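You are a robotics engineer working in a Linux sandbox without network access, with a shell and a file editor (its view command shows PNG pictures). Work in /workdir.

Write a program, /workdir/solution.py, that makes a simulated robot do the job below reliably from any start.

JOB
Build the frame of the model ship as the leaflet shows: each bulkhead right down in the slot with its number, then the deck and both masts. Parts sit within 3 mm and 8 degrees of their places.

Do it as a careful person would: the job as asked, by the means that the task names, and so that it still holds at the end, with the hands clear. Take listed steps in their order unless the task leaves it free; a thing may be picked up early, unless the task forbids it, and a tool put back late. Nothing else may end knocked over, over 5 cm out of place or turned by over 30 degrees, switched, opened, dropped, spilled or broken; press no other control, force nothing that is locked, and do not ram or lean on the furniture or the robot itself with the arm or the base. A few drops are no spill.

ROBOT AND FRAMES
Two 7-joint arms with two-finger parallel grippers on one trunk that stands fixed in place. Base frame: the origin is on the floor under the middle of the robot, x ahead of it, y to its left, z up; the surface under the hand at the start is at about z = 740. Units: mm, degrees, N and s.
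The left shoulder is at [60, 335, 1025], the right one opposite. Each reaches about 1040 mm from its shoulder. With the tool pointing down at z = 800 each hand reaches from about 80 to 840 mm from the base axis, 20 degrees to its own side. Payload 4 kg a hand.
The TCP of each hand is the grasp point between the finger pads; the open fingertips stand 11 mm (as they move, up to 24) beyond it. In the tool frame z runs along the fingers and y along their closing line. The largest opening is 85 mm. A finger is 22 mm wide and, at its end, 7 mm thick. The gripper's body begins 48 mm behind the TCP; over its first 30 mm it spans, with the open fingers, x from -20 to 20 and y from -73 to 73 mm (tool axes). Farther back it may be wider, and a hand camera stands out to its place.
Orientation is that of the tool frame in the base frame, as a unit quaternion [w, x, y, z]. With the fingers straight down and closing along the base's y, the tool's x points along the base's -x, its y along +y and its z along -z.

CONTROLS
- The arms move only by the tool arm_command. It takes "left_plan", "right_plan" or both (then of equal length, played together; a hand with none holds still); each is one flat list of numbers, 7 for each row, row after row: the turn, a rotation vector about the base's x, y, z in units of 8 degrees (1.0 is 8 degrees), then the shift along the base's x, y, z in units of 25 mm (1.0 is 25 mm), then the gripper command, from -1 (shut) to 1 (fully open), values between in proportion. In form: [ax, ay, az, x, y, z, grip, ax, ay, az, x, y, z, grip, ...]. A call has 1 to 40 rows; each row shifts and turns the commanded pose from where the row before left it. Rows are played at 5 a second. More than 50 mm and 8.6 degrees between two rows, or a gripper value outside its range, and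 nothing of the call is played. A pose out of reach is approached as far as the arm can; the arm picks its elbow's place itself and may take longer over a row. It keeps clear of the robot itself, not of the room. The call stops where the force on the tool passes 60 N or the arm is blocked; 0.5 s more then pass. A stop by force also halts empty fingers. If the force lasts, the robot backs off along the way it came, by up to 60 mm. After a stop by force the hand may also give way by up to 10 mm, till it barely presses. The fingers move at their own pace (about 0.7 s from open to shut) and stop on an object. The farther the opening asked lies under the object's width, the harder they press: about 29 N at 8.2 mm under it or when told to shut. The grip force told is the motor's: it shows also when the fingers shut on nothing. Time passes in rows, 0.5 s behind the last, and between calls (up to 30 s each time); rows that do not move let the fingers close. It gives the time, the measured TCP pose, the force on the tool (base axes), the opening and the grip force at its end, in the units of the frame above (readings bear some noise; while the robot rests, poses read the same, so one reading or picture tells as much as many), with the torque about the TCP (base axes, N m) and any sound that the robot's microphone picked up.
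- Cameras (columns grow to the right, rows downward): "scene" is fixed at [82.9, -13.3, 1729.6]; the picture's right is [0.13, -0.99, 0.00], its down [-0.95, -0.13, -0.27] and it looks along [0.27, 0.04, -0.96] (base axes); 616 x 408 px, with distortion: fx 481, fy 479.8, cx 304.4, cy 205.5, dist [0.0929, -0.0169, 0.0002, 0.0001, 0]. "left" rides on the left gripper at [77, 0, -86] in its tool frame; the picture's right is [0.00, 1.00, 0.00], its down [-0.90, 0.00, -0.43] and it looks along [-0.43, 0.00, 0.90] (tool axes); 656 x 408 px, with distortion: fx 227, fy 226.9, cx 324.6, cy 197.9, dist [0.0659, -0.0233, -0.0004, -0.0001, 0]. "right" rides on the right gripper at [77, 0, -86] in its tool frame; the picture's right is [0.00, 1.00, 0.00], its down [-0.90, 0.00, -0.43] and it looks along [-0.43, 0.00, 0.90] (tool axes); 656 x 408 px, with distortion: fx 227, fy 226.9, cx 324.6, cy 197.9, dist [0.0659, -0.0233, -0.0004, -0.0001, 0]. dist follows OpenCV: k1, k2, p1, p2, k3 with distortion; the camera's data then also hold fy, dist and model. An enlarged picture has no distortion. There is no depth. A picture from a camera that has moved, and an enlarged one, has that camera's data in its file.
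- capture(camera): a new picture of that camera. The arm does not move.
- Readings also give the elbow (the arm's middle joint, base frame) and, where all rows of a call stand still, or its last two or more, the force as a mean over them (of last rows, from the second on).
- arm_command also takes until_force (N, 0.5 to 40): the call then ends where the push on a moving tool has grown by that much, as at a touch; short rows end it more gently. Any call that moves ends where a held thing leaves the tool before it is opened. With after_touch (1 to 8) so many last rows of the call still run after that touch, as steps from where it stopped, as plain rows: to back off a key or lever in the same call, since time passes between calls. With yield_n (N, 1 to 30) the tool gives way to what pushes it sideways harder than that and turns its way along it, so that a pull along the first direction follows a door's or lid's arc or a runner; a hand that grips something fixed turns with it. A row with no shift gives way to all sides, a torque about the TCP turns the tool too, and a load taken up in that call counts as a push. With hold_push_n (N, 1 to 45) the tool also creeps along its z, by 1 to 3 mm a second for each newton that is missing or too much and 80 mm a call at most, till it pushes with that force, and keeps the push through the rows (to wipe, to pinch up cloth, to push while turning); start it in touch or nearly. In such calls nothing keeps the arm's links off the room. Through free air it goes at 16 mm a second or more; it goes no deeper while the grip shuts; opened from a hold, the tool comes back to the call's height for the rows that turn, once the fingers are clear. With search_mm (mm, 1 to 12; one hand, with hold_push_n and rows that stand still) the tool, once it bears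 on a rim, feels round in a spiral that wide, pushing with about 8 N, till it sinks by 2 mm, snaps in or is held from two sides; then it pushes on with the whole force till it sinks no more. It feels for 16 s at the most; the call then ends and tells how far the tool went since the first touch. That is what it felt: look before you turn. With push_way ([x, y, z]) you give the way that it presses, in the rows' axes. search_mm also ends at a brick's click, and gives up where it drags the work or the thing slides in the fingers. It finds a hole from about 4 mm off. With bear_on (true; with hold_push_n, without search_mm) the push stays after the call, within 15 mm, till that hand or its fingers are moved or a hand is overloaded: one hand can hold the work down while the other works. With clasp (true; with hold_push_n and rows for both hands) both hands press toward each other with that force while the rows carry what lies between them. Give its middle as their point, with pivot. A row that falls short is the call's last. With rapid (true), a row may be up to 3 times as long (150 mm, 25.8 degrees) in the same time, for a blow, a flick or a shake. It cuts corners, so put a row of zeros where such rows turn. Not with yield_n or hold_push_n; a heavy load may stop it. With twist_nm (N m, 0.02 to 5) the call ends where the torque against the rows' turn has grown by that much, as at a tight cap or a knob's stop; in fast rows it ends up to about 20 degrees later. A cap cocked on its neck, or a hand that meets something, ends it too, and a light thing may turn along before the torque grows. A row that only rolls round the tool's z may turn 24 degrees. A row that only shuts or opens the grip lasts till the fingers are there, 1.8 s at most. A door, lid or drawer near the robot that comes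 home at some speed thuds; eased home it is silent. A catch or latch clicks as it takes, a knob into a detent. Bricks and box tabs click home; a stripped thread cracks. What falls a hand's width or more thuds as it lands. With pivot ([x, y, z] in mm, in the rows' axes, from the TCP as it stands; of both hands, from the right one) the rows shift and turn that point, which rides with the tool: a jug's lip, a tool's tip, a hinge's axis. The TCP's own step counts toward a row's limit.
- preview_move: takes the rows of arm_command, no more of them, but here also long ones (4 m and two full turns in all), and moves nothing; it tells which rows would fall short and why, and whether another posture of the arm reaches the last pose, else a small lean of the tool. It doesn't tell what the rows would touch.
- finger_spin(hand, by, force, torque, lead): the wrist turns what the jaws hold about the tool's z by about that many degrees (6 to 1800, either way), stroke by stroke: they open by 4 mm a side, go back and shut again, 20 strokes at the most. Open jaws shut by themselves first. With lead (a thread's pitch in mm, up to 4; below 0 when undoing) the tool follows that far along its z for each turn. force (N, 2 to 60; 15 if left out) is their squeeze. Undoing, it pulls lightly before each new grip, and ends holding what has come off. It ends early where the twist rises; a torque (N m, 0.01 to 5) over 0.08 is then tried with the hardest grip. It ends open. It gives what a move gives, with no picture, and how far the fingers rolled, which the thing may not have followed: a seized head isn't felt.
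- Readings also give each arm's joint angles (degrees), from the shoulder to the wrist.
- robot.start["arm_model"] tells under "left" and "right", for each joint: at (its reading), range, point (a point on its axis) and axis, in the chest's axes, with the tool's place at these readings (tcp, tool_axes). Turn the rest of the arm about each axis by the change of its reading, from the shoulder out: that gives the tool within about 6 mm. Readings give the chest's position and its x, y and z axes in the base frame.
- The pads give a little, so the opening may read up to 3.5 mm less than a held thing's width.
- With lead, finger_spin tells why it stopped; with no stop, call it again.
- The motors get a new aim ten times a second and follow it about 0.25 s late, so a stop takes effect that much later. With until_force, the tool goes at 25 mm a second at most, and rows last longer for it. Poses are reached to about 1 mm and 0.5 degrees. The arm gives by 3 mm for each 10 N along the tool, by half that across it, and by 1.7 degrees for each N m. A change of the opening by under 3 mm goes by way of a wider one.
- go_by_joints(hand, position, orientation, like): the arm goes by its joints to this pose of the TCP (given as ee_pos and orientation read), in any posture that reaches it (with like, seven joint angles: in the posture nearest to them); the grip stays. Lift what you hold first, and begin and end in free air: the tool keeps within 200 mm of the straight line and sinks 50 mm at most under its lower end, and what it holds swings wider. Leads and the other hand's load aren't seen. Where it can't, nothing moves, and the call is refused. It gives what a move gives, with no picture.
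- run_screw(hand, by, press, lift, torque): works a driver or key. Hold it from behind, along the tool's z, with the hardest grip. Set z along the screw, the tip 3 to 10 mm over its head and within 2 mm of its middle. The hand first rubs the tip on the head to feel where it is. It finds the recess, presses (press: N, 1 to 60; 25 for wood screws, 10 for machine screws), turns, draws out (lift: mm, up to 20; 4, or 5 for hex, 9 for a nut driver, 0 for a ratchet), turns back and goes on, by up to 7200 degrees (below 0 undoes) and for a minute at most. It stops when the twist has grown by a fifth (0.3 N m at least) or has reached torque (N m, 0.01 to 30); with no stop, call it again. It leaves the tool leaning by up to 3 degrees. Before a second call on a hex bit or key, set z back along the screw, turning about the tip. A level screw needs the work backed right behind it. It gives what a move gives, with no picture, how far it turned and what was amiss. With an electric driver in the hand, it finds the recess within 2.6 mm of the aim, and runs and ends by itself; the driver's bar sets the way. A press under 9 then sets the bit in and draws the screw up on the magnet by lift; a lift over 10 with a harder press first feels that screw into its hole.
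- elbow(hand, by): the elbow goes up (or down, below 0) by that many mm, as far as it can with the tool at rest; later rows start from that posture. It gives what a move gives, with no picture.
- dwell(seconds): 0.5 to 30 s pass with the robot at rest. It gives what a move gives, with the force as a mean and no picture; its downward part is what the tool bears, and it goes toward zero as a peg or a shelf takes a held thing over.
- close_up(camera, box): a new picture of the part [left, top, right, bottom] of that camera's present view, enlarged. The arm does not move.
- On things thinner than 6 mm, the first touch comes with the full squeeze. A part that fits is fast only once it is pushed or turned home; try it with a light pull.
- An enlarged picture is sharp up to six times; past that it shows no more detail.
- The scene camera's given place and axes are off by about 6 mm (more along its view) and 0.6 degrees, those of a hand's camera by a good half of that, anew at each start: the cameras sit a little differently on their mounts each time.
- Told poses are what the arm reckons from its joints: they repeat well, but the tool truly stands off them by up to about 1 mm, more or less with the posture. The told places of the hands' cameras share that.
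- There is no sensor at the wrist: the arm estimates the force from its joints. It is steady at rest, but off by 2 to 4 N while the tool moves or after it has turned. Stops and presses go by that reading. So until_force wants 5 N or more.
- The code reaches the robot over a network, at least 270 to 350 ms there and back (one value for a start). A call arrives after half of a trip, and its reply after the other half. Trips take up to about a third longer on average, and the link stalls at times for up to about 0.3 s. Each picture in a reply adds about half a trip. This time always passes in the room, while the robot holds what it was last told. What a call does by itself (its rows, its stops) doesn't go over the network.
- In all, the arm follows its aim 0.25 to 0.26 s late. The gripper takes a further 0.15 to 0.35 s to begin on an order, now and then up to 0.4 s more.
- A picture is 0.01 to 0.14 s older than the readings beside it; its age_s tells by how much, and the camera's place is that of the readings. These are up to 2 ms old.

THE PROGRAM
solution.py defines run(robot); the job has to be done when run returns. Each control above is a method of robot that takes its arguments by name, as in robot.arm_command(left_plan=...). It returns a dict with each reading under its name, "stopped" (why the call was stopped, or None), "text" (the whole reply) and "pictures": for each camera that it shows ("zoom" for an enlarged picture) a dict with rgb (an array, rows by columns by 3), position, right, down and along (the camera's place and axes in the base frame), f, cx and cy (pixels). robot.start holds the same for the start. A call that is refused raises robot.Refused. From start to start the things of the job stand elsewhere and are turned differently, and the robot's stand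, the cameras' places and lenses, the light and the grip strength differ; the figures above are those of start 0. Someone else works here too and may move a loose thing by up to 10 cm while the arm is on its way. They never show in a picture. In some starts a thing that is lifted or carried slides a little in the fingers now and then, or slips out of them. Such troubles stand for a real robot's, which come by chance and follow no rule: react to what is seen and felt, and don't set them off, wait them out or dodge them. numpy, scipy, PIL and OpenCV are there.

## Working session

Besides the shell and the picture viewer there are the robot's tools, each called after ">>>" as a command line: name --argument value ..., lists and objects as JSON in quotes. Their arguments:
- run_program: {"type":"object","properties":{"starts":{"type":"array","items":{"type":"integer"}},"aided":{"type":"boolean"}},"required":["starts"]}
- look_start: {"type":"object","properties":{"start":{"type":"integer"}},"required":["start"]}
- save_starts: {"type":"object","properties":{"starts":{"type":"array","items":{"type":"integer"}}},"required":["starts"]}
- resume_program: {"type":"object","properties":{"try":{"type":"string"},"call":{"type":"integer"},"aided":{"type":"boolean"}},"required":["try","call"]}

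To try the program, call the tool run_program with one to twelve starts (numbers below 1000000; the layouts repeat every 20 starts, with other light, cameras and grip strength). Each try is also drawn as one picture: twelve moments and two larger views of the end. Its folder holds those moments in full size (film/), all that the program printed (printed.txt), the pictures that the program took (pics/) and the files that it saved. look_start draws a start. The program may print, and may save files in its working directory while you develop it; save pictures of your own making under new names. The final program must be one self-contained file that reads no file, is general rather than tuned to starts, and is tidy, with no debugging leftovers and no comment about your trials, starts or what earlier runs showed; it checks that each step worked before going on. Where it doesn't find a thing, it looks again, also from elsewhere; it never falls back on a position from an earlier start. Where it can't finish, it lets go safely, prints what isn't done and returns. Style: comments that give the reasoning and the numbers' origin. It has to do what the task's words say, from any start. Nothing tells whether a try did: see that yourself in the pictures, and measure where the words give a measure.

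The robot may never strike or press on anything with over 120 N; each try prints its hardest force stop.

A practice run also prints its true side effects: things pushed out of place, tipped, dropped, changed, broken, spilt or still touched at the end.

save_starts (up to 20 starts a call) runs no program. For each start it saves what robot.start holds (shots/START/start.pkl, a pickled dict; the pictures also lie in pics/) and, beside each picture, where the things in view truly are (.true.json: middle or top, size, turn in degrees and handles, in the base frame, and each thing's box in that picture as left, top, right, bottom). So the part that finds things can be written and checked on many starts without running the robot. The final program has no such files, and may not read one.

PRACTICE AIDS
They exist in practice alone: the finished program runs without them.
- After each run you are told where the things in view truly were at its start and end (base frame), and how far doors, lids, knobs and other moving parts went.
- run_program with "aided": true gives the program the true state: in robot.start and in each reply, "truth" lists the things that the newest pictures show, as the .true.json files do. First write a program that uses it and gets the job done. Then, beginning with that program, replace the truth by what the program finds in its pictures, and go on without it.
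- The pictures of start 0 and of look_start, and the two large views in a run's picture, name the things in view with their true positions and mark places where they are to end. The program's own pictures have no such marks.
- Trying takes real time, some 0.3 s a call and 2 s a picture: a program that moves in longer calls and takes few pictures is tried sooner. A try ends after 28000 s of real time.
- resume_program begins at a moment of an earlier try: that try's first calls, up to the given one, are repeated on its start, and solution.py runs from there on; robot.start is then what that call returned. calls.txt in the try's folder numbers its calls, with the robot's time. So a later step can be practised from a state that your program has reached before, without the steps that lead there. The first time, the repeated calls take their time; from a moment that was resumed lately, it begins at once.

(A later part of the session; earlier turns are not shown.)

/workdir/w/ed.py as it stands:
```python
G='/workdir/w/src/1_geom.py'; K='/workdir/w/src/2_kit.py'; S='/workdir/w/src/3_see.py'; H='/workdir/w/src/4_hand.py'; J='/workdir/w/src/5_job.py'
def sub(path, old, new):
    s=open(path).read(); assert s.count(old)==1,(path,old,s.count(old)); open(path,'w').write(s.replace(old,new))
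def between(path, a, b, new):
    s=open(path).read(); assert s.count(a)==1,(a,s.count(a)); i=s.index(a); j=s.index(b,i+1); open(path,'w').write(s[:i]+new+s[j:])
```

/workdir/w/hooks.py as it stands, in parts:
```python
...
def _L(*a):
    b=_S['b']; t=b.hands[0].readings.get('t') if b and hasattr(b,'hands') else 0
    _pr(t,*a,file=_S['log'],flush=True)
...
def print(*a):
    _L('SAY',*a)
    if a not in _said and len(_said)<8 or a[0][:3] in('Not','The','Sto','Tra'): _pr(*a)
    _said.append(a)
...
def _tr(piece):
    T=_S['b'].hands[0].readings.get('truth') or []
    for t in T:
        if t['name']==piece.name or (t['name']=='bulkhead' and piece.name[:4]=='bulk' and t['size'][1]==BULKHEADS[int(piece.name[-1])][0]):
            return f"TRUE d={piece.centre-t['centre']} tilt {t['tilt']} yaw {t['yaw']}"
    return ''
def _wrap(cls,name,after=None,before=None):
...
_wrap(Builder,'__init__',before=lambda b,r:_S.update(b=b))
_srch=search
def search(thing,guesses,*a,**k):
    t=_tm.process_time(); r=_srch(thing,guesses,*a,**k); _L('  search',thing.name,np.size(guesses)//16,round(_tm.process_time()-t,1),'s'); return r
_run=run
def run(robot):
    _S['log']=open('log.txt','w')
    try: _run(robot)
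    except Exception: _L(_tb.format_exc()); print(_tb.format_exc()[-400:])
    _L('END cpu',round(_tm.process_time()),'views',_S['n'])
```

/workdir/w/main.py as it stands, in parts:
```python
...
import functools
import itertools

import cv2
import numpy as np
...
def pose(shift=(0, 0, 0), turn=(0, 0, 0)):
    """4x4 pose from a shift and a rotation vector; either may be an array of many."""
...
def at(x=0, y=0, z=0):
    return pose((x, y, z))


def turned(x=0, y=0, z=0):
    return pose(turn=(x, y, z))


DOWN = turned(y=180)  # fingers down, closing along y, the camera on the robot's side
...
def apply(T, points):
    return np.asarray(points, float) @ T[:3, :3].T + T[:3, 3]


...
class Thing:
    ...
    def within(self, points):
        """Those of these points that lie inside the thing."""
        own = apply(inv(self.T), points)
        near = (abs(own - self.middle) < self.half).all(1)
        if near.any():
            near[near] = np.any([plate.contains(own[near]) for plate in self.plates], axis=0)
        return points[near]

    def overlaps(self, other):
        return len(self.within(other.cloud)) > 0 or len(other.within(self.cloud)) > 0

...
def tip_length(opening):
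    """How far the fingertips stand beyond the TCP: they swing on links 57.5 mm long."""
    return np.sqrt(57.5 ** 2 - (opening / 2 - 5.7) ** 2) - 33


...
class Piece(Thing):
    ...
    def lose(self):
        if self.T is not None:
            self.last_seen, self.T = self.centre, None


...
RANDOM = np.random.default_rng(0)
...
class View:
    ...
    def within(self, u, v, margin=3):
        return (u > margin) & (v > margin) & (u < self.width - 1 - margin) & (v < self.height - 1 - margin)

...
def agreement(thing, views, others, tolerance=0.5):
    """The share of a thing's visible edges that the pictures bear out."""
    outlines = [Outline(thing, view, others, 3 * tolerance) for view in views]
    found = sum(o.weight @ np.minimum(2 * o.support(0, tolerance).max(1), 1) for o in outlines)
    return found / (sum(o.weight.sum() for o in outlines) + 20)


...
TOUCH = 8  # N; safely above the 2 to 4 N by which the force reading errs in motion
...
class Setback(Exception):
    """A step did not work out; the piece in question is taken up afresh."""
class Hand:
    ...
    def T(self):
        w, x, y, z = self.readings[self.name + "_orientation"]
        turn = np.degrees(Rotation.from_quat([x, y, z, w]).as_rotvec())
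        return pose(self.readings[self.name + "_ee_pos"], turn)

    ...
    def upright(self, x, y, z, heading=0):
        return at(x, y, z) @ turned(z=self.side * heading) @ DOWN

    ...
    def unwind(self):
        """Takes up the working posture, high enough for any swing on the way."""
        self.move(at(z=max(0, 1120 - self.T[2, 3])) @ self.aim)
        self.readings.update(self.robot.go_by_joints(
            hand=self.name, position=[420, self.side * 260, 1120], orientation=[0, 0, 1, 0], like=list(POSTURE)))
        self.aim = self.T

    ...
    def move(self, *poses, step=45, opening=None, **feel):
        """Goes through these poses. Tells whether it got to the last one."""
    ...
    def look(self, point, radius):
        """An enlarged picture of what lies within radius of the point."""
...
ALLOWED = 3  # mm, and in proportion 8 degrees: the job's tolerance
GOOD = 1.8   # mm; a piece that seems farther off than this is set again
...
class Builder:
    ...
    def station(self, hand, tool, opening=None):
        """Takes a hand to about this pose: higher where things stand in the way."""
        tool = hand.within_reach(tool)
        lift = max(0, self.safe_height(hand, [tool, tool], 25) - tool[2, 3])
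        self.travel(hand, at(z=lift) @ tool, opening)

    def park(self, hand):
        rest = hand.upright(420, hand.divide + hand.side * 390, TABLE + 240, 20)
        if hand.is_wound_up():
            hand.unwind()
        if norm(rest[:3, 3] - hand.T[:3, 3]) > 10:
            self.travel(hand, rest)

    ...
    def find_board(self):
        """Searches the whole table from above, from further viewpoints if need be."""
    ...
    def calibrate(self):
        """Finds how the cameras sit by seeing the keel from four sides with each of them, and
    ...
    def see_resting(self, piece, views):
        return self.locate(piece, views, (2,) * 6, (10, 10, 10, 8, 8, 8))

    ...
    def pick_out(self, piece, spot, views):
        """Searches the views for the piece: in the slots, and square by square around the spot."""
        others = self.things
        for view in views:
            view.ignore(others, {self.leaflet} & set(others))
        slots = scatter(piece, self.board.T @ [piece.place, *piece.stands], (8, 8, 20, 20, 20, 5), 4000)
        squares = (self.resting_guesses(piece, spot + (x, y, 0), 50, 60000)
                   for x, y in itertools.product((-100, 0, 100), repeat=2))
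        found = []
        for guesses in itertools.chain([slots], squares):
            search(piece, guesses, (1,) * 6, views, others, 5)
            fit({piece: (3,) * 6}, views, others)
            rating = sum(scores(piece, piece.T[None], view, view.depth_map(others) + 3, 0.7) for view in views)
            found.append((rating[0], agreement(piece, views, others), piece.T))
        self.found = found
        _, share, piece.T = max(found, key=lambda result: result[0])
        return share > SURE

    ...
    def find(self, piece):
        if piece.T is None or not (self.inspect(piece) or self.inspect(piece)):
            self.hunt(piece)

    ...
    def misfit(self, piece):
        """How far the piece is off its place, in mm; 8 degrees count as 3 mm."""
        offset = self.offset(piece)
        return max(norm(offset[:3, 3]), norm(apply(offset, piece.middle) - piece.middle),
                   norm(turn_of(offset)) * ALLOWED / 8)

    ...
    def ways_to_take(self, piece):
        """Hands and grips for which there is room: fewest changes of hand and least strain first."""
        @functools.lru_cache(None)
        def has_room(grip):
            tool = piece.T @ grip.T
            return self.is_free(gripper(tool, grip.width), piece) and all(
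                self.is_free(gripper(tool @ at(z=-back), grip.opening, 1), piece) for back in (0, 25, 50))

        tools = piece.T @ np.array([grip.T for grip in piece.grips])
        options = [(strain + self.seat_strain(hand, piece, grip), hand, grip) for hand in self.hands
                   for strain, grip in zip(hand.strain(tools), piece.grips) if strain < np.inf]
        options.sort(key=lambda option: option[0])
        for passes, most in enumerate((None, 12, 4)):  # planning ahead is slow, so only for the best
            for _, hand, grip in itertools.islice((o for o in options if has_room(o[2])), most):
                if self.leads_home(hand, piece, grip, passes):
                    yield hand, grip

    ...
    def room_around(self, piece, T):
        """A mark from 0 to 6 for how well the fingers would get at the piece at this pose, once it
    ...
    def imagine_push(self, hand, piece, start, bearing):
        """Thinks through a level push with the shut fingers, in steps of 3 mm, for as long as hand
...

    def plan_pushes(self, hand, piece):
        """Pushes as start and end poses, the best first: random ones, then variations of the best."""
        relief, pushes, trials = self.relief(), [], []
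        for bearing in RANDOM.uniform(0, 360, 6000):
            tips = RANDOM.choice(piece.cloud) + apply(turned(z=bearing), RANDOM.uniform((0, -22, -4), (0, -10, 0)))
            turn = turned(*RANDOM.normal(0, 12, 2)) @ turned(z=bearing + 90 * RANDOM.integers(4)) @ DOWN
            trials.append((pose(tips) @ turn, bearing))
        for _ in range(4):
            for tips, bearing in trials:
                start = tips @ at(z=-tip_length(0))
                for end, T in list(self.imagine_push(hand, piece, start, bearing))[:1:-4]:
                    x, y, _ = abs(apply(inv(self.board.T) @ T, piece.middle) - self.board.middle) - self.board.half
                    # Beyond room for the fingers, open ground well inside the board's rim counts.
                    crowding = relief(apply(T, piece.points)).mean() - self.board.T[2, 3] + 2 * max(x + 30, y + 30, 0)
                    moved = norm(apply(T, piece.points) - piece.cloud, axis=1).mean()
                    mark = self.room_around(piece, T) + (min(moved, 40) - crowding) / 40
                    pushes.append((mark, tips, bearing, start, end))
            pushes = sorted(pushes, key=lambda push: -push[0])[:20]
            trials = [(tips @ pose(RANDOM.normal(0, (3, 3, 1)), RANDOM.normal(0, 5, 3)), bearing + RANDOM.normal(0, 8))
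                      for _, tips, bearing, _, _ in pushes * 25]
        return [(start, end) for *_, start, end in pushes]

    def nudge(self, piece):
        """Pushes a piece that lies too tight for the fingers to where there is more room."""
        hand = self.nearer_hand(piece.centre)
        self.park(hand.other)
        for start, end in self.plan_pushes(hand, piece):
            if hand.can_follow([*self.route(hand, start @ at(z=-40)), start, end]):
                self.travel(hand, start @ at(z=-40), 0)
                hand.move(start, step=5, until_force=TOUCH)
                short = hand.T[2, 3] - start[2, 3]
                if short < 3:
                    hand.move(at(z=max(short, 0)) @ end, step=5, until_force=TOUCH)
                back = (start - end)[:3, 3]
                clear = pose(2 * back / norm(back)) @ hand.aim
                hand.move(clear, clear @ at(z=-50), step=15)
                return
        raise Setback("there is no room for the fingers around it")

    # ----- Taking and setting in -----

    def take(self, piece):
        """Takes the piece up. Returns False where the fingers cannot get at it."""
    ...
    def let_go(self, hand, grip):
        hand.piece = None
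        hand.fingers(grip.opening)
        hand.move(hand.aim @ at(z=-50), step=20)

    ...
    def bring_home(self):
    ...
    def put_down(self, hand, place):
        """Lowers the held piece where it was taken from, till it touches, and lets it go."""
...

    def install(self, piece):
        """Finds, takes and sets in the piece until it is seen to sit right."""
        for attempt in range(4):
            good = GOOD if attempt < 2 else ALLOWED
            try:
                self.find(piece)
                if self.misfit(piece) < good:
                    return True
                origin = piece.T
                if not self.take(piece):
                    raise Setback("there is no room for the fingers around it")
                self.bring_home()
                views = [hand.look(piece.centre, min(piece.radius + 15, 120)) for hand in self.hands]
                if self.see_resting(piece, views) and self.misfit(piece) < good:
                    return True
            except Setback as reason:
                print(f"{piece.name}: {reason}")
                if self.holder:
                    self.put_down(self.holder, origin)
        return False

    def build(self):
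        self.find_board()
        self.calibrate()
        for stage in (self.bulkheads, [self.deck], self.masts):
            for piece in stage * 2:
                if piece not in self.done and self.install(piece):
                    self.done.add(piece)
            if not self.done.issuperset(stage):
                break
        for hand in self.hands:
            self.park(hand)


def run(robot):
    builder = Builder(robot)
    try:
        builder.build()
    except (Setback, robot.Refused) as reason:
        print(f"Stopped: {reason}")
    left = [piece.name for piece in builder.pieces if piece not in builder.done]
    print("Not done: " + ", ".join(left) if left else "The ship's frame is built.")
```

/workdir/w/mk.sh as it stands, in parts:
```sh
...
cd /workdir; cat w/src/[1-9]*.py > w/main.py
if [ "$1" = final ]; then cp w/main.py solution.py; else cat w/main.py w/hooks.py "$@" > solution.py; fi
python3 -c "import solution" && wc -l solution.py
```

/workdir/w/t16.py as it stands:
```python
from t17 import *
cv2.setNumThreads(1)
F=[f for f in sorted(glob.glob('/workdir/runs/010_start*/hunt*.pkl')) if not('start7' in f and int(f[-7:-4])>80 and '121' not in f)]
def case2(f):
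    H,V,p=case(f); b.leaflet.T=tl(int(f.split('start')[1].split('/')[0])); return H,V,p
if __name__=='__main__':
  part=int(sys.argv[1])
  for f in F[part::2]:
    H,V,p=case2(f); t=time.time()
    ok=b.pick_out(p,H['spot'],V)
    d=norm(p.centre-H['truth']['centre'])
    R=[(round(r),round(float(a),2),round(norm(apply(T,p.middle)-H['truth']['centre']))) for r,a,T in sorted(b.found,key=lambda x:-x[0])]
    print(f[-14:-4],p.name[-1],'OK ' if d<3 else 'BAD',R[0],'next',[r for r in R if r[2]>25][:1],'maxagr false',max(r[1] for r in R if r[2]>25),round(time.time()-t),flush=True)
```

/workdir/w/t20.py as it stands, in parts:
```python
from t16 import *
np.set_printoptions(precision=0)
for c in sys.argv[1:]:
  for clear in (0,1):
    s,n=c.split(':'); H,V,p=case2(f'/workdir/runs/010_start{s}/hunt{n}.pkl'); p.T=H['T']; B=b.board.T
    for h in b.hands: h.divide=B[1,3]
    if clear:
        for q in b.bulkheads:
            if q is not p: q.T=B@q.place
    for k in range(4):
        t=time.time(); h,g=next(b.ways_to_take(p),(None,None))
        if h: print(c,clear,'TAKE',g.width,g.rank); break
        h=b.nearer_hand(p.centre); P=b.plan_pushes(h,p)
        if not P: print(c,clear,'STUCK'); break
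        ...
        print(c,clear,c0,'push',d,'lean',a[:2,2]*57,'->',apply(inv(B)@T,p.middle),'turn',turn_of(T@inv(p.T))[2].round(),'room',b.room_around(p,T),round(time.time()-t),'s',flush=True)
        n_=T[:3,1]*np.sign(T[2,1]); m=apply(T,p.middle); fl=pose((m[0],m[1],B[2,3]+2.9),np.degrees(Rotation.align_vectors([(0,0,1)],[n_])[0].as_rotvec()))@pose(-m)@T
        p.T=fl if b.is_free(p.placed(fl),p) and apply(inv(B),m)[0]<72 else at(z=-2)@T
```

```bash
kill -- -$(cat /tmp/bash_jobs.1000/97219118a367/pid); cd /workdir/w; python3 - <<'E'
from ed import *
between(J,'''    def plan_pushes(''','''    def nudge(''','''    def rate_pushes(self, hand, piece, trials):
        """Yields a mark for each push (the fingertips' pose and a bearing) that moves the piece,
        with the best place to end it. Beyond room for the fingers, it counts that the piece gets
        away from where it is, onto open ground, and not within 30 mm of the board's rim."""
        relief = self.relief()

        def mark(T):
            points = apply(T, piece.points)
            outside = abs(apply(inv(self.board.T), points.mean(0)) - self.board.middle) - self.board.half
            crowding = relief(points).mean() - self.board.T[2, 3] + 2 * max(*outside[:2] + 30, 0)
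            return self.room_around(piece, T) + (min(norm(points - piece.cloud, axis=1).mean(), 40) - crowding) / 40

        for tips, bearing in trials:
            stops = list(self.imagine_push(hand, piece, tips @ at(z=-tip_length(0)), bearing))[:1:-4]
            if stops:
                yield max(((mark(T), tips, bearing, end) for end, T in stops), key=FIRST)

    def plan_pushes(self, hand, piece):
        """Pushes as start and end poses, the best first: random ones, then variations of the best."""
        def at_random():
            for bearing in RANDOM.uniform(0, 360, 20000):
                before = apply(turned(z=bearing), RANDOM.uniform((0, -22, -4), (0, -10, 0)))
                turn = turned(*RANDOM.normal(0, 12, 2)) @ turned(z=bearing + 90 * RANDOM.integers(4)) @ DOWN
                yield pose(RANDOM.choice(piece.cloud) + before) @ turn, bearing

        pushes = list(itertools.islice(self.rate_pushes(hand, piece, at_random()), 80))
        for _ in range(3):
            varied = [(tips @ pose(RANDOM.normal(0, (3, 3, 1)), RANDOM.normal(0, 5, 3)), RANDOM.normal(bearing, 8))
                      for _, tips, bearing, _ in sorted(pushes, key=FIRST)[-6:] * 15]
            pushes += self.rate_pushes(hand, piece, varied)
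        return [(tips @ at(z=-tip_length(0)), end) for _, tips, _, end in sorted(pushes, key=FIRST)[:-20:-1]]

''')
sub(J,'''CREEP = ''','''FIRST = operator.itemgetter(0)
CREEP = ''')
sub(J,"options.sort(key=lambda option: option[0])","options.sort(key=FIRST)")
sub(J,"max(found, key=lambda result: result[0])","max(found, key=FIRST)")
sub(J,"        self.found = found\n","")
sub(G,"import itertools\n","import itertools\nimport operator\n")
sub(G,'''        return len(self.within(other.cloud)) > 0''','''        if (abs(apply(inv(self.T), other.centre) - self.middle) > self.half + other.radius).any():
            return False
        return len(self.within(other.cloud)) > 0''')
between(J,'''    def install(''','''def run(''','''    def install(self, piece):
        """Finds, takes and sets in the piece until it is seen to sit right."""
        good = GOOD
        for _ in range(7):
            try:
                self.find(piece)
                if self.misfit(piece) < good:
                    return True
                if self.misfit(piece) < ALLOWED:
                    good = ALLOWED  # one more try at doing it better is enough
                origin = piece.T
                if not self.take(piece):
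                    if self.nudge(piece):
                        continue
                    print(f"{piece.name}: there is no room for the fingers around it")
                    break
                self.bring_home()
                views = [hand.look(piece.centre, min(piece.radius + 15, 120)) for hand in self.hands]
                if self.see_resting(piece, views) and self.misfit(piece) < good:
                    return True
            except Setback as reason:
                print(f"{piece.name}: {reason}")
                if self.holder:
                    self.put_down(self.holder, origin)
        return False

    def review(self, pieces):
        """Looks the ship over from both ends; what no longer sits right is no longer done."""
        views = []
        for hand in self.hands:
            self.park(hand)
        for hand in self.hands:
            self.station(hand, self.board.T @ hand.upright(-20, hand.side * 170, 150))
            views += [hand.look(apply(self.board.T, (0, hand.side * y, z)), radius)
                      for y, z, radius in ((100, 60, 80), (10, 100, 110))]
        for piece in pieces:
            if piece in self.done and not (self.see_resting(piece, views) and self.misfit(piece) < ALLOWED):
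                self.done.remove(piece)

    def build(self):
        self.find_board()
        self.calibrate()
        for stage in (self.bulkheads, [self.deck], self.masts):
            # A piece that is hemmed in may be easy to get at once the others are out of the racks.
            for _ in range(3):
                self.done.update(piece for piece in stage if piece not in self.done and self.install(piece))
                self.review(stage)
                if self.done.issuperset(stage):
                    break
            else:
                return

    def withdraw(self):
        for hand in self.hands:
            if hand.piece:
                hand.move(at(z=-400) @ hand.aim, step=10, until_force=TOUCH)
                self.let_go(hand, hand.grip)
        for hand in self.hands:
            hand.unwind()


''')
sub(J,'''                hand.move(clear, clear @ at(z=-50), step=15)
                return
        raise Setback("there is no room for the fingers around it")
''','''                hand.move(clear, clear @ at(z=-50), step=15)
                piece.lose()
                return True
        return False
''')
sub(J,'''        print(f"Stopped: {reason}")
''','''        print(f"Stopped: {reason}")
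    builder.withdraw()
''')
s=open('hooks.py').read()
s=s.replace("_srch=search\n","""def _pk_after(b,r,piece,spot,views):
    _L('PICK',piece.name,r,[v.id for v in views],'at',apply(inv(b.board.T),piece.centre),'agr',round(agreement(piece,views,b.things),2),'ny',round(piece.T[2,1],2),_tr(piece))
    _pk.dump(dict(name=piece.name,ids=[v.id for v in views],spot=spot,T=piece.T,ok=r),open(f'hunt{views[0].id:03d}.pkl','wb'))
_wrap(Builder,'pick_out',_pk_after)
_srch=search
""").replace("_L('  search',thing.name,np.size(guesses)//16,round(_tm.process_time()-t,1),'s'); return r","np.size(guesses)//16==20000 and _L('  search',thing.name); return r")
open('hooks.py','w').write(s)
E
cd ..; export OMP_NUM_THREADS=1 OPENBLAS_NUM_THREADS=1; sed -i 's/B\[2,3\]+2.9/B[2,3]+3.2/; s/for clear in (0,1)/for clear in (0,)/' w/t20.py; (timeout 400 python3 w/t20.py 1:027 5:017 7:049 > /tmp/a 2>&1 & sleep 2; timeout 400 python3 w/t20.py 1:105 1:093 > /tmp/b 2>&1; wait); cat /tmp/a /tmp/b | sed -E 's/ +/ /g; s/np.float64//g; s/array//g'
```

```text
1:027 0 [ 82. -180. -0.] push [ -7. -47.] lean [-0. -2.] -> [ 76. -222. 2.] turn -0.0 room 6 22 s
1:027 0 TAKE 72 40.0
5:017 0 [-27. 218. 3.] push [44. -7.] lean [ 5. 14.] -> [ -2. 226. 5.] turn 47.0 room 3 31 s
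5:017 0 [ -2. 226. 3.] push [ 6. 11.] lean [-18. 16.] -> [ 3. 229. 5.] turn 10.0 room 3 24 s
5:017 0 [ 3. 229. 3.] push [-10. -11.] lean [-18. 11.] -> [ 2. 221. 5.] turn -12.0 room 2 24 s
5:017 0 [ 2. 221. 3.] push [-36. 5.] lean [-14. 7.] -> [-24. 221. 5.] turn 7.0 room 3 26 s
7:049 0 STUCK
1:105 0 [ -35. -200. 11.] push [-96. -24.] lean [-11. 18.] -> [-102. -200. 12.] turn -104.0 room 6 50 s
1:105 0 TAKE 42 20.0
1:093 0 [102. -13. 1.] push [ 0. -75.] lean [5. 4.] -> [100. -76. 3.] turn -4.0 room 1 31 s
1:093 0 [100. -76. 1.] push [ 5. -45.] lean [-6. -8.] -> [ 102. -115. 3.] turn -4.0 room 1 32 s
1:093 0 [ 102. -115. 1.] push [ 0. 48.] lean [ 7. -15.] -> [103. -67. 3.] turn -1.0 room 1 28 s
1:093 0 [103. -67. 1.] push [ -1. -57.] lean [-6. 1.] -> [ 103. -112. 3.] turn 1.0 room 1 30 s
```

```bash
cd /workdir; cat w/mk.sh; wc -l w/src/*.py; cat w/src/1_geom.py w/src/2_kit.py
```

```text
#!/bin/bash
# usage: mk.sh [extra dev files]; "final" builds the clean file
cd /workdir; cat w/src/[1-9]*.py > w/main.py
if [ "$1" = final ]; then cp w/main.py solution.py; else cat w/main.py w/hooks.py "$@" > solution.py; fi
python3 -c "import solution" && wc -l solution.py
  196 w/src/1_geom.py
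  173 w/src/2_kit.py
  255 w/src/3_see.py
  142 w/src/4_hand.py
  650 w/src/5_job.py
 1416 total
"""Builds the frame of the model ship: bulkheads 1 to 8, the deck, then both masts.

Every piece of the kit is described as a few flat plates. A piece is found by matching the edges
of its plates to the edges in the hand cameras' pictures. One hand carries a piece while the other
watches from the side; both cameras see piece and keel together, so their own errors cancel and a
piece that has slid in the fingers is still set in square. Units: mm, degrees, N.
"""
import copy
import functools
import itertools
import operator

import cv2
import numpy as np
from numpy.linalg import inv, norm
from scipy.optimize import linear_sum_assignment
from scipy.spatial.transform import Rotation


# ---------------------------------------------------------------------------------------------
# Poses and shapes
# ---------------------------------------------------------------------------------------------

def pose(shift=(0, 0, 0), turn=(0, 0, 0)):
    """4x4 pose from a shift and a rotation vector; either may be an array of many."""
    shift, turn = np.broadcast_arrays(np.array(shift, float), np.array(turn, float))
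    T = np.zeros(shift.shape[:-1] + (4, 4))
    rotation = Rotation.from_rotvec(np.radians(turn).reshape(-1, 3))
    T[..., :3, :3] = rotation.as_matrix().reshape(shift.shape + (3,))
    T[..., :3, 3] = shift
    T[..., 3, 3] = 1
    return T


def at(x=0, y=0, z=0):
    return pose((x, y, z))


def turned(x=0, y=0, z=0):
    return pose(turn=(x, y, z))


DOWN = turned(y=180)  # fingers down, closing along y, the camera on the robot's side


def turn_of(T):
    return np.degrees(Rotation.from_matrix(T[..., :3, :3]).as_rotvec())


def apply(T, points):
    return np.asarray(points, float) @ T[:3, :3].T + T[:3, 3]


def cross2(a, b):
    return a[..., 0] * b[..., 1] - a[..., 1] * b[..., 0]


class Plate:
    """An outline (and holes) in two axes, drawn out from lo to hi along the third axis."""

    def __init__(self, axis, lo, hi, *rings):
        self.axis = "xyz".index(axis)
        self.plane = [i for i in range(3) if i != self.axis]
        self.rings = []
        for i, ring in enumerate(rings):
            # The outline runs anticlockwise and holes clockwise: the wood is always to the left.
            ring = np.array(ring, float)
            anticlockwise = cross2(ring, np.roll(ring, -1, 0)).sum() > 0
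            self.rings.append(ring if anticlockwise == (i == 0) else ring[::-1])
        self.corners = np.vstack(self.rings)
        self.sides = np.vstack([np.roll(ring, -1, 0) - ring for ring in self.rings])
        self.lo = self.lift(self.corners.min(0), lo)
        self.hi = self.lift(self.corners.max(0), hi)

    def lift(self, point, height):
        return np.insert(np.array(point, float), self.axis, height)

    def edges(self):
        """Each edge as its two ends and the normals of the two faces that meet in it."""
        lo, hi = self.lo[self.axis], self.hi[self.axis]
        cap = self.lift((0, 0), 1)
        for ring in self.rings:
            ends = np.roll(ring, -1, 0)
            walls = [self.lift((d[1], -d[0]), 0) / norm(d) for d in ends - ring]
            for i, (a, b) in enumerate(zip(ring, ends)):
                yield self.lift(a, lo), self.lift(b, lo), walls[i], -cap
                yield self.lift(a, hi), self.lift(b, hi), walls[i], cap
                yield self.lift(a, lo), self.lift(a, hi), walls[i], walls[i - 1]

    def covers(self, flat):
        """Even-odd test: which points of the plate's plane lie on it."""
        to = flat[:, None] - self.corners
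        straddles = (to[..., 1] < 0) != (to[..., 1] < self.sides[:, 1])
        beside = (cross2(self.sides, to) > 0) == (self.sides[:, 1] > 0)
        return (straddles & beside).sum(1) % 2 == 1

    def contains(self, points):
        inside = ((points > self.lo) & (points < self.hi)).all(1)
        if inside.any():
            inside[inside] = self.covers(points[inside][:, self.plane])
        return inside

    def hit(self, eye, rays):
        """At what multiple of each ray from the eye the plate is entered (inf for a miss)."""
        a, b = (self.lo - eye) / rays, (self.hi - eye) / rays
        enter, leave = np.minimum(a, b).max(1), np.maximum(a, b).min(1)
        result = np.full(len(rays), np.inf)
        near = np.flatnonzero((enter < leave) & (enter > 0))
        if len(near):
            enter, span, way = enter[near], (leave - enter)[near], rays[near][:, self.plane]
            start = eye[self.plane] + enter[:, None] * way
            to = self.corners - start[:, None]
            slant = cross2(way[:, None], self.sides) + 1e-12
            far, along = cross2(to, self.sides) / slant, cross2(to, way[:, None]) / slant
            far[(far < 0) | (far > span[:, None]) | (along < 0) | (along > 1)] = np.inf
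            result[near] = enter + np.where(self.covers(start), 0, far.min(1))
        return result


def box(x0, x1, y0, y1, z0, z1):
    return Plate("z", z0, z1, [(x0, y0), (x1, y0), (x1, y1), (x0, y1)])


def circle(radius, x=0, y=0):
    angles = np.radians(np.arange(0, 360, 22.5))
    return np.c_[x + radius * np.cos(angles), y + radius * np.sin(angles)]


def mirrored(half):
    return list(half) + [(-a, b) for a, b in reversed(half)]


class Thing:
    """Plates with a pose in the base frame, and points spaced along all their edges."""

    def __init__(self, name, plates, spacing=2.0):
        self.name, self.plates, self.T = name, plates, None
        rows = []
        for a, b, face1, face2 in itertools.chain(*(plate.edges() for plate in plates)):
            length = norm(b - a)
            count = max(1, round(length / spacing))
            steps = (np.arange(count)[:, None] + 0.5) / count
            shared = np.r_[(b - a) / length, face1, face2, length / count]
            rows.append(np.c_[a + steps * (b - a), np.tile(shared, (count, 1))])
        rows = np.vstack(rows)
        self.points, self.tangents, self.face1, self.face2 = np.split(rows[:, :12], 4, axis=1)
        self.lengths = rows[:, 12]
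        self.half = np.ptp(self.points, axis=0) / 2
        self.middle = self.points.min(0) + self.half
        self.radius = norm(self.points - self.middle, axis=1).max()
        # Faces that meet at under 35 degrees are shaded too much alike to show their edge.
        self.sharp = (self.face1 * self.face2).sum(1) < np.cos(np.radians(35))

    @property
    def centre(self):
        return apply(self.T, self.middle)

    @property
    def cloud(self):
        return apply(self.T, self.points)

    def placed(self, T):
        """A copy of the thing at another pose."""
        double = copy.copy(self)
        double.T = T
        return double

    def within(self, points):
        """Those of these points that lie inside the thing."""
        own = apply(inv(self.T), points)
        near = (abs(own - self.middle) < self.half).all(1)
        if near.any():
            near[near] = np.any([plate.contains(own[near]) for plate in self.plates], axis=0)
        return points[near]

    def overlaps(self, other):
        if (abs(apply(inv(self.T), other.centre) - self.middle) > self.half + other.radius).any():
            return False
        return len(self.within(other.cloud)) > 0 or len(other.within(self.cloud)) > 0

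    def showing(self, eye, pick=slice(None)):
        """Weight of each edge point seen from eye (own frame): contour 1, crease 0.5, else 0."""
        front1, front2 = (eye @ face[pick].T > (face[pick] * self.points[pick]).sum(1)
                          for face in (self.face1, self.face2))
        return (front1 ^ front2) + np.float32(0.5) * (front1 & front2 & self.sharp[pick])


def first_hit(things, eye, rays):
    nearest = np.full(len(rays), np.inf)
    for thing in things:
        own_eye, own_rays = apply(inv(thing.T), eye), rays @ thing.T[:3, :3] + 1e-9
        for plate in thing.plates:
            nearest = np.minimum(nearest, plate.hit(own_eye, own_rays))
    return nearest


# ---------------------------------------------------------------------------------------------
# The kit and the gripper. The figures are the pieces' own measured dimensions. Keel axes: origin
# on the mat under the middle of the stand, x away from the printed numbers, y to the stern, z up.
# ---------------------------------------------------------------------------------------------

# Number: width, depth below the top edge, exponent of the hull line (a superellipse).
BULKHEADS = {1: (52, 41, 1.48), 2: (72, 45, 1.11), 3: (86, 48, 0.83), 4: (96, 49, 0.69),
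             5: (90, 48, 0.77), 6: (78, 47, 0.95), 7: (62, 45, 1.24), 8: (44, 42, 1.60)}
SLOTS = {n: 171 - 38 * n for n in BULKHEADS}
# Length and the socket's y: the leaflet puts the tall mast aft and the short one forward.
MASTS = {"short mast": (108, -76), "tall mast": (135, 38)}
DECK_LEVEL, SOCKET_FLOOR = 78, 50
RACKS_Y, RACK_SLOTS_X, RACK_LEVEL = (268, -268), (-110, -58, -6, 46), 60
HOLDERS = ((-178, 215), (-178, -215))
BATTENS_X, BATTEN_LEVEL = -140, 8
BOARD_THICKNESS = 11


def notch(middle, half, top, floor):
    """A slot with a chamfered mouth, as outline points from left to right."""
    side = [(half + 1.7, top), (half, top - 2.6), (half, floor)]
    return [(middle - d, z) for d, z in side] + [(middle + d, z) for d, z in side[::-1]]


def make_board():
    """The board with all that is fixed to it: keel, stand, racks, mast holders, deck battens."""
    keel = [(160.5, 26.6), (-160, 26.6), (-168.2, 37.6), (-173.8, 50.6), (-178, 68.6), (-181, 94.3),
            (-168.8, 94.3), (-165, 68)]
    cuts = [(y, 2.7, 68, 48) for y in SLOTS.values()]
    cuts += [(y, 4.4, 68, SOCKET_FLOOR) for _, y in MASTS.values()]
    for cut in sorted(cuts):
        keel += notch(*cut)
    keel += [(152, 68), (152, 91.3), (166, 91.3)]
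    cheek = [(4.4, 46), (7.6, 46), (7.6, 68), (5.6, 68), (4.4, 65.4)]
    # Fixtures are sunk into the board, which hides their lowest edges: shadows falsify those.
    plates = [box(-207.7, 71.7, -329.6, 329.6, -BOARD_THICKNESS, 0), Plate("x", -2.6, 2.6, keel),
              box(-41.4, 41.4, -181.6, 181.6, -8, 19.1), box(-13.3, 13.3, -150.4, 160.4, 19.1, 25.5)]
    plates += [Plate("y", y - 7, y + 7, [(s * x, z) for x, z in cheek])
               for _, y in MASTS.values() for s in (1, -1)]
    spine = [(62, 50.5), (62, 6), (-126, 6), (-126, 50.5)]
    for x in RACK_SLOTS_X:
        spine += notch(x, 2.8, 50.5, 30)
    for y in RACKS_Y:
        plates += [box(-128, 64, y - 16, y + 16, -8, 6), Plate("y", y - 2.5, y + 2.5, spine)]
    plates += [Plate("z", -8, 22.5, circle(14.2, *place), circle(5.4, *place)) for place in HOLDERS]
    plates += [box(BATTENS_X - 30, BATTENS_X + 30, y - 4, y + 4, -8, BATTEN_LEVEL) for y in (-82, 82)]
    return Thing("board", plates, 3)


def make_leaflet():
    """An A3 sheet that leans back on a prop. Origin in the middle of its lower edge."""
    return Thing("leaflet", [Plate("y", -210, 210, [(0, 0), (134, 265), (193, 0)])], 4)


def tip_length(opening):
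    """How far the fingertips stand beyond the TCP: they swing on links 57.5 mm long."""
    return np.sqrt(57.5 ** 2 - (opening / 2 - 5.7) ** 2) - 33


@functools.lru_cache(None)
def gripper_shape(opening, margin):
    y, tip = opening / 2, tip_length(opening)
    # Half width, outer face, rear end and front end of the pad, its back, knuckle and links.
    finger = [(11, y + 7.5, tip - 38, tip), (7.5, y + 14, tip - 38, tip - 6), (19.5, y + 14, -60, tip - 38),
              (13.5, y + 31.5, -60, tip - 43), (13.5, y / 2 + 50, -60, tip - 65)]
    boxes = [(-x, x, *sorted((s * y, s * outer)), rear, front)
             for x, outer, rear, front in finger for s in (1, -1)]
    palm = (-20, 20, -65 - y / 5, 65 + y / 5, -110, -48)
    wrist, camera = (-45, 45, -45, 45, -350, -78), (45, 108, -24, 24, -135, -72)
    return Thing("hand", [box(x0 - margin, x1 + margin, y0 - margin, y1 + margin, z0, z1)
                          for x0, x1, y0, y1, z0, z1 in boxes + [palm, wrist, camera]], 3)


def gripper(tool, opening, margin=0):
    return gripper_shape(round(opening), margin).placed(tool)


class Grip:
    """A way to hold a piece: the tool's pose in the piece's axes and the width between the pads.
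    The fingers come and go opened by gap more. Among possible grips a low rank is preferred; one
    point of rank weighs as much as one degree of lean."""

    def __init__(self, fingertips, width, gap, rank):
        self.T = fingertips @ at(z=-tip_length(width))
        self.width, self.opening, self.rank = width, min(width + gap, 85), rank


class Piece(Thing):
    """place: its pose in the ship; stands: where the kit keeps such pieces (both in keel axes);
    entry: how far above its place it first meets the ship; turns: those that leave it the same;
    lying: its turns when it lies loose on level ground."""

    def __init__(self, name, plates, place, stands, entry, turns, lying):
        super().__init__(name, plates)
        self.place, self.stands, self.entry, self.lying = place, np.array(stands), entry, np.array(lying)
        self.twins = np.array([turned(z=angle) for angle in turns])
        self.grips, self.last_seen = [], None

    def add_grip(self, fingertips, width, gap, rank):
        """Adds it for each equal turn of the piece, and with the camera on either side."""
        for twin, flip in itertools.product(self.twins, (0, 180)):
            self.grips.append(Grip(twin @ fingertips @ turned(z=flip), width, gap, rank + flip / 18))

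    def lose(self):
        if self.T is not None:
            self.last_seen, self.T = self.centre, None


def make_bulkhead(n):
    """Origin in the middle of the top edge; a horn stands up at either end of that edge."""
    width, depth, power = BULKHEADS[n]
    half, angles = width / 2, np.linspace(0, np.pi / 2, 10)
    horn = [(half - 4, 0), (half - 2.3, 12), (half, 12)]
    hull = list(zip(4.4 + (half - 4.4) * np.cos(angles) ** power, -depth * np.sin(angles) ** power))
    plate = Plate("y", -2.55, 2.55, mirrored(horn + hull + [(2.7, 2.6 - depth), (2.7, -30)]))
    stands = [pose((x, y, RACK_LEVEL), (0, 0, 90)) for y in RACKS_Y for x in RACK_SLOTS_X]
    piece = Piece(f"bulkhead {n}", [plate], at(0, SLOTS[n], DECK_LEVEL), stands, depth - 10, (0, 180),
                  [turned(x=90)])
    # By its faces. Held beside the keel rather than over it, nearly the whole pad lies on the wood.
    pad = np.mgrid[-10:11:4, 0:1, -36:0:4].reshape(3, -1).T
    beside = 19 if width > 60 else 17
    for x, z, lean in itertools.product((6, beside, 31), (-32, -22, -12), range(-180, 180, 15)):
        tips = at(x, 0, z) @ turned(y=lean) @ DOWN
        on_wood = plate.contains(apply(tips, pad)).mean()
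        if on_wood > 0.2 and apply(inv(tips), piece.points)[:, 2].min() > -60:
            piece.add_grip(tips, 5, 10, 60 * (1 - on_wood) + abs(x - beside) / 2 + z * 0.7 + 16)
    # By its top edge and the two tips of its hull, for when it lies flat. Propped on something, it
    # needs a slanting hand; y is how far past the middle of the wood the higher fingertip reaches.
    slants = [(0, 0), (12, 0), (-12, 0), (24, 0), (-24, 0), (0, 15), (0, -15)]
    for x, y, (pitch, roll) in itertools.product((-6, 0, 6), (8, 2, 1, 0), slants):
        deeper = depth / 2 * abs(np.sin(np.radians(pitch)))
        tips = at(x, y + deeper, -depth / 2) @ turned(z=roll) @ turned(x=pitch - 90)
        piece.add_grip(tips, depth, 9, 40 - 10 * min(y, 3) + abs(pitch) + abs(roll))
    # By its two sides, if the fingers open that far.
    for y, roll in itertools.product((8, 2, 1), (0, 15, -15)) if width < 80 else ():
        tips = at(0, y, -2) @ turned(x=roll - 90) @ turned(z=90)
        piece.add_grip(tips, width, 9, 60 - 10 * min(y, 3) + abs(roll))
    return piece


def make_deck():
    """Origin on the underside. It is held by its cabin, failing that by its faces or its edges."""
    side = [(15.7, 150.2)] + [(BULKHEADS[n][0] / 2 - 5.6, y) for n, y in SLOTS.items()] + [(2.6, -163)]
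    holes = [circle(4.7, 0, y) for _, y in MASTS.values()]
    cabin, hatch = box(-14.8, 14.8, -41, 8.7, 3, 17.7), box(-10, 10, 88, 112, 3, 8.7)
    piece = Piece("deck", [Plate("z", 0, 3, mirrored(side), *holes), cabin, hatch], at(z=DECK_LEVEL),
                  [at(BATTENS_X, 5, BATTEN_LEVEL)], 16, (0,), [turned(), turned(y=180)])
    for lean in (0, -20, 20, -40, 40):
        # Leaning, the pad dips a corner, which has to stay over the planks.
        tips = at(0, -16.1, 5 + 11 * abs(np.sin(np.radians(lean))))
        piece.add_grip(tips @ turned(y=lean) @ DOWN, 49.7, 14, 0)
        piece.add_grip(tips @ turned(z=90) @ turned(y=lean) @ DOWN, 29.6, 14, 30)
    for (x, y), s in itertools.product((side[3], side[6]), (1, -1)):
        piece.add_grip(at(s * (x - 20), y, 1.5) @ turned(y=-90 * s) @ turned(z=90), 3, 12, 40)
    for x, y in (side[2], side[6]):
        piece.add_grip(at(0, y, 5) @ turned(z=90), 2 * x + 3, 12, 60)
    return piece


def make_mast(name):
    """Origin at the foot. Standing, it is held by the pin above its collar; lying, by its shaft."""
    length, y = MASTS[name]
    collar = Plate("z", length - 24.2, length - 21.8, circle(10.1))
    piece = Piece(name, [Plate("z", 0.8, length, circle(3.85)), collar], at(0, y, SOCKET_FLOOR),
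                  [at(*place) for place in HOLDERS], 31, range(0, 360, 30), [turned(y=86)])
    piece.add_grip(at(z=length - 18) @ DOWN, 7.7, 14, 0)
    for z, lean, beyond in itertools.product((length - 58, 30), (45, 90), (9, 5, 3)):
        # The pad's leading corner reaches so far beyond the mast's axis.
        x = 11 * np.cos(np.radians(lean)) - beyond
        piece.add_grip(at(x, 0, z) @ turned(y=lean) @ DOWN, 7.7, 16, 50 - 4 * beyond)
    return piece
```

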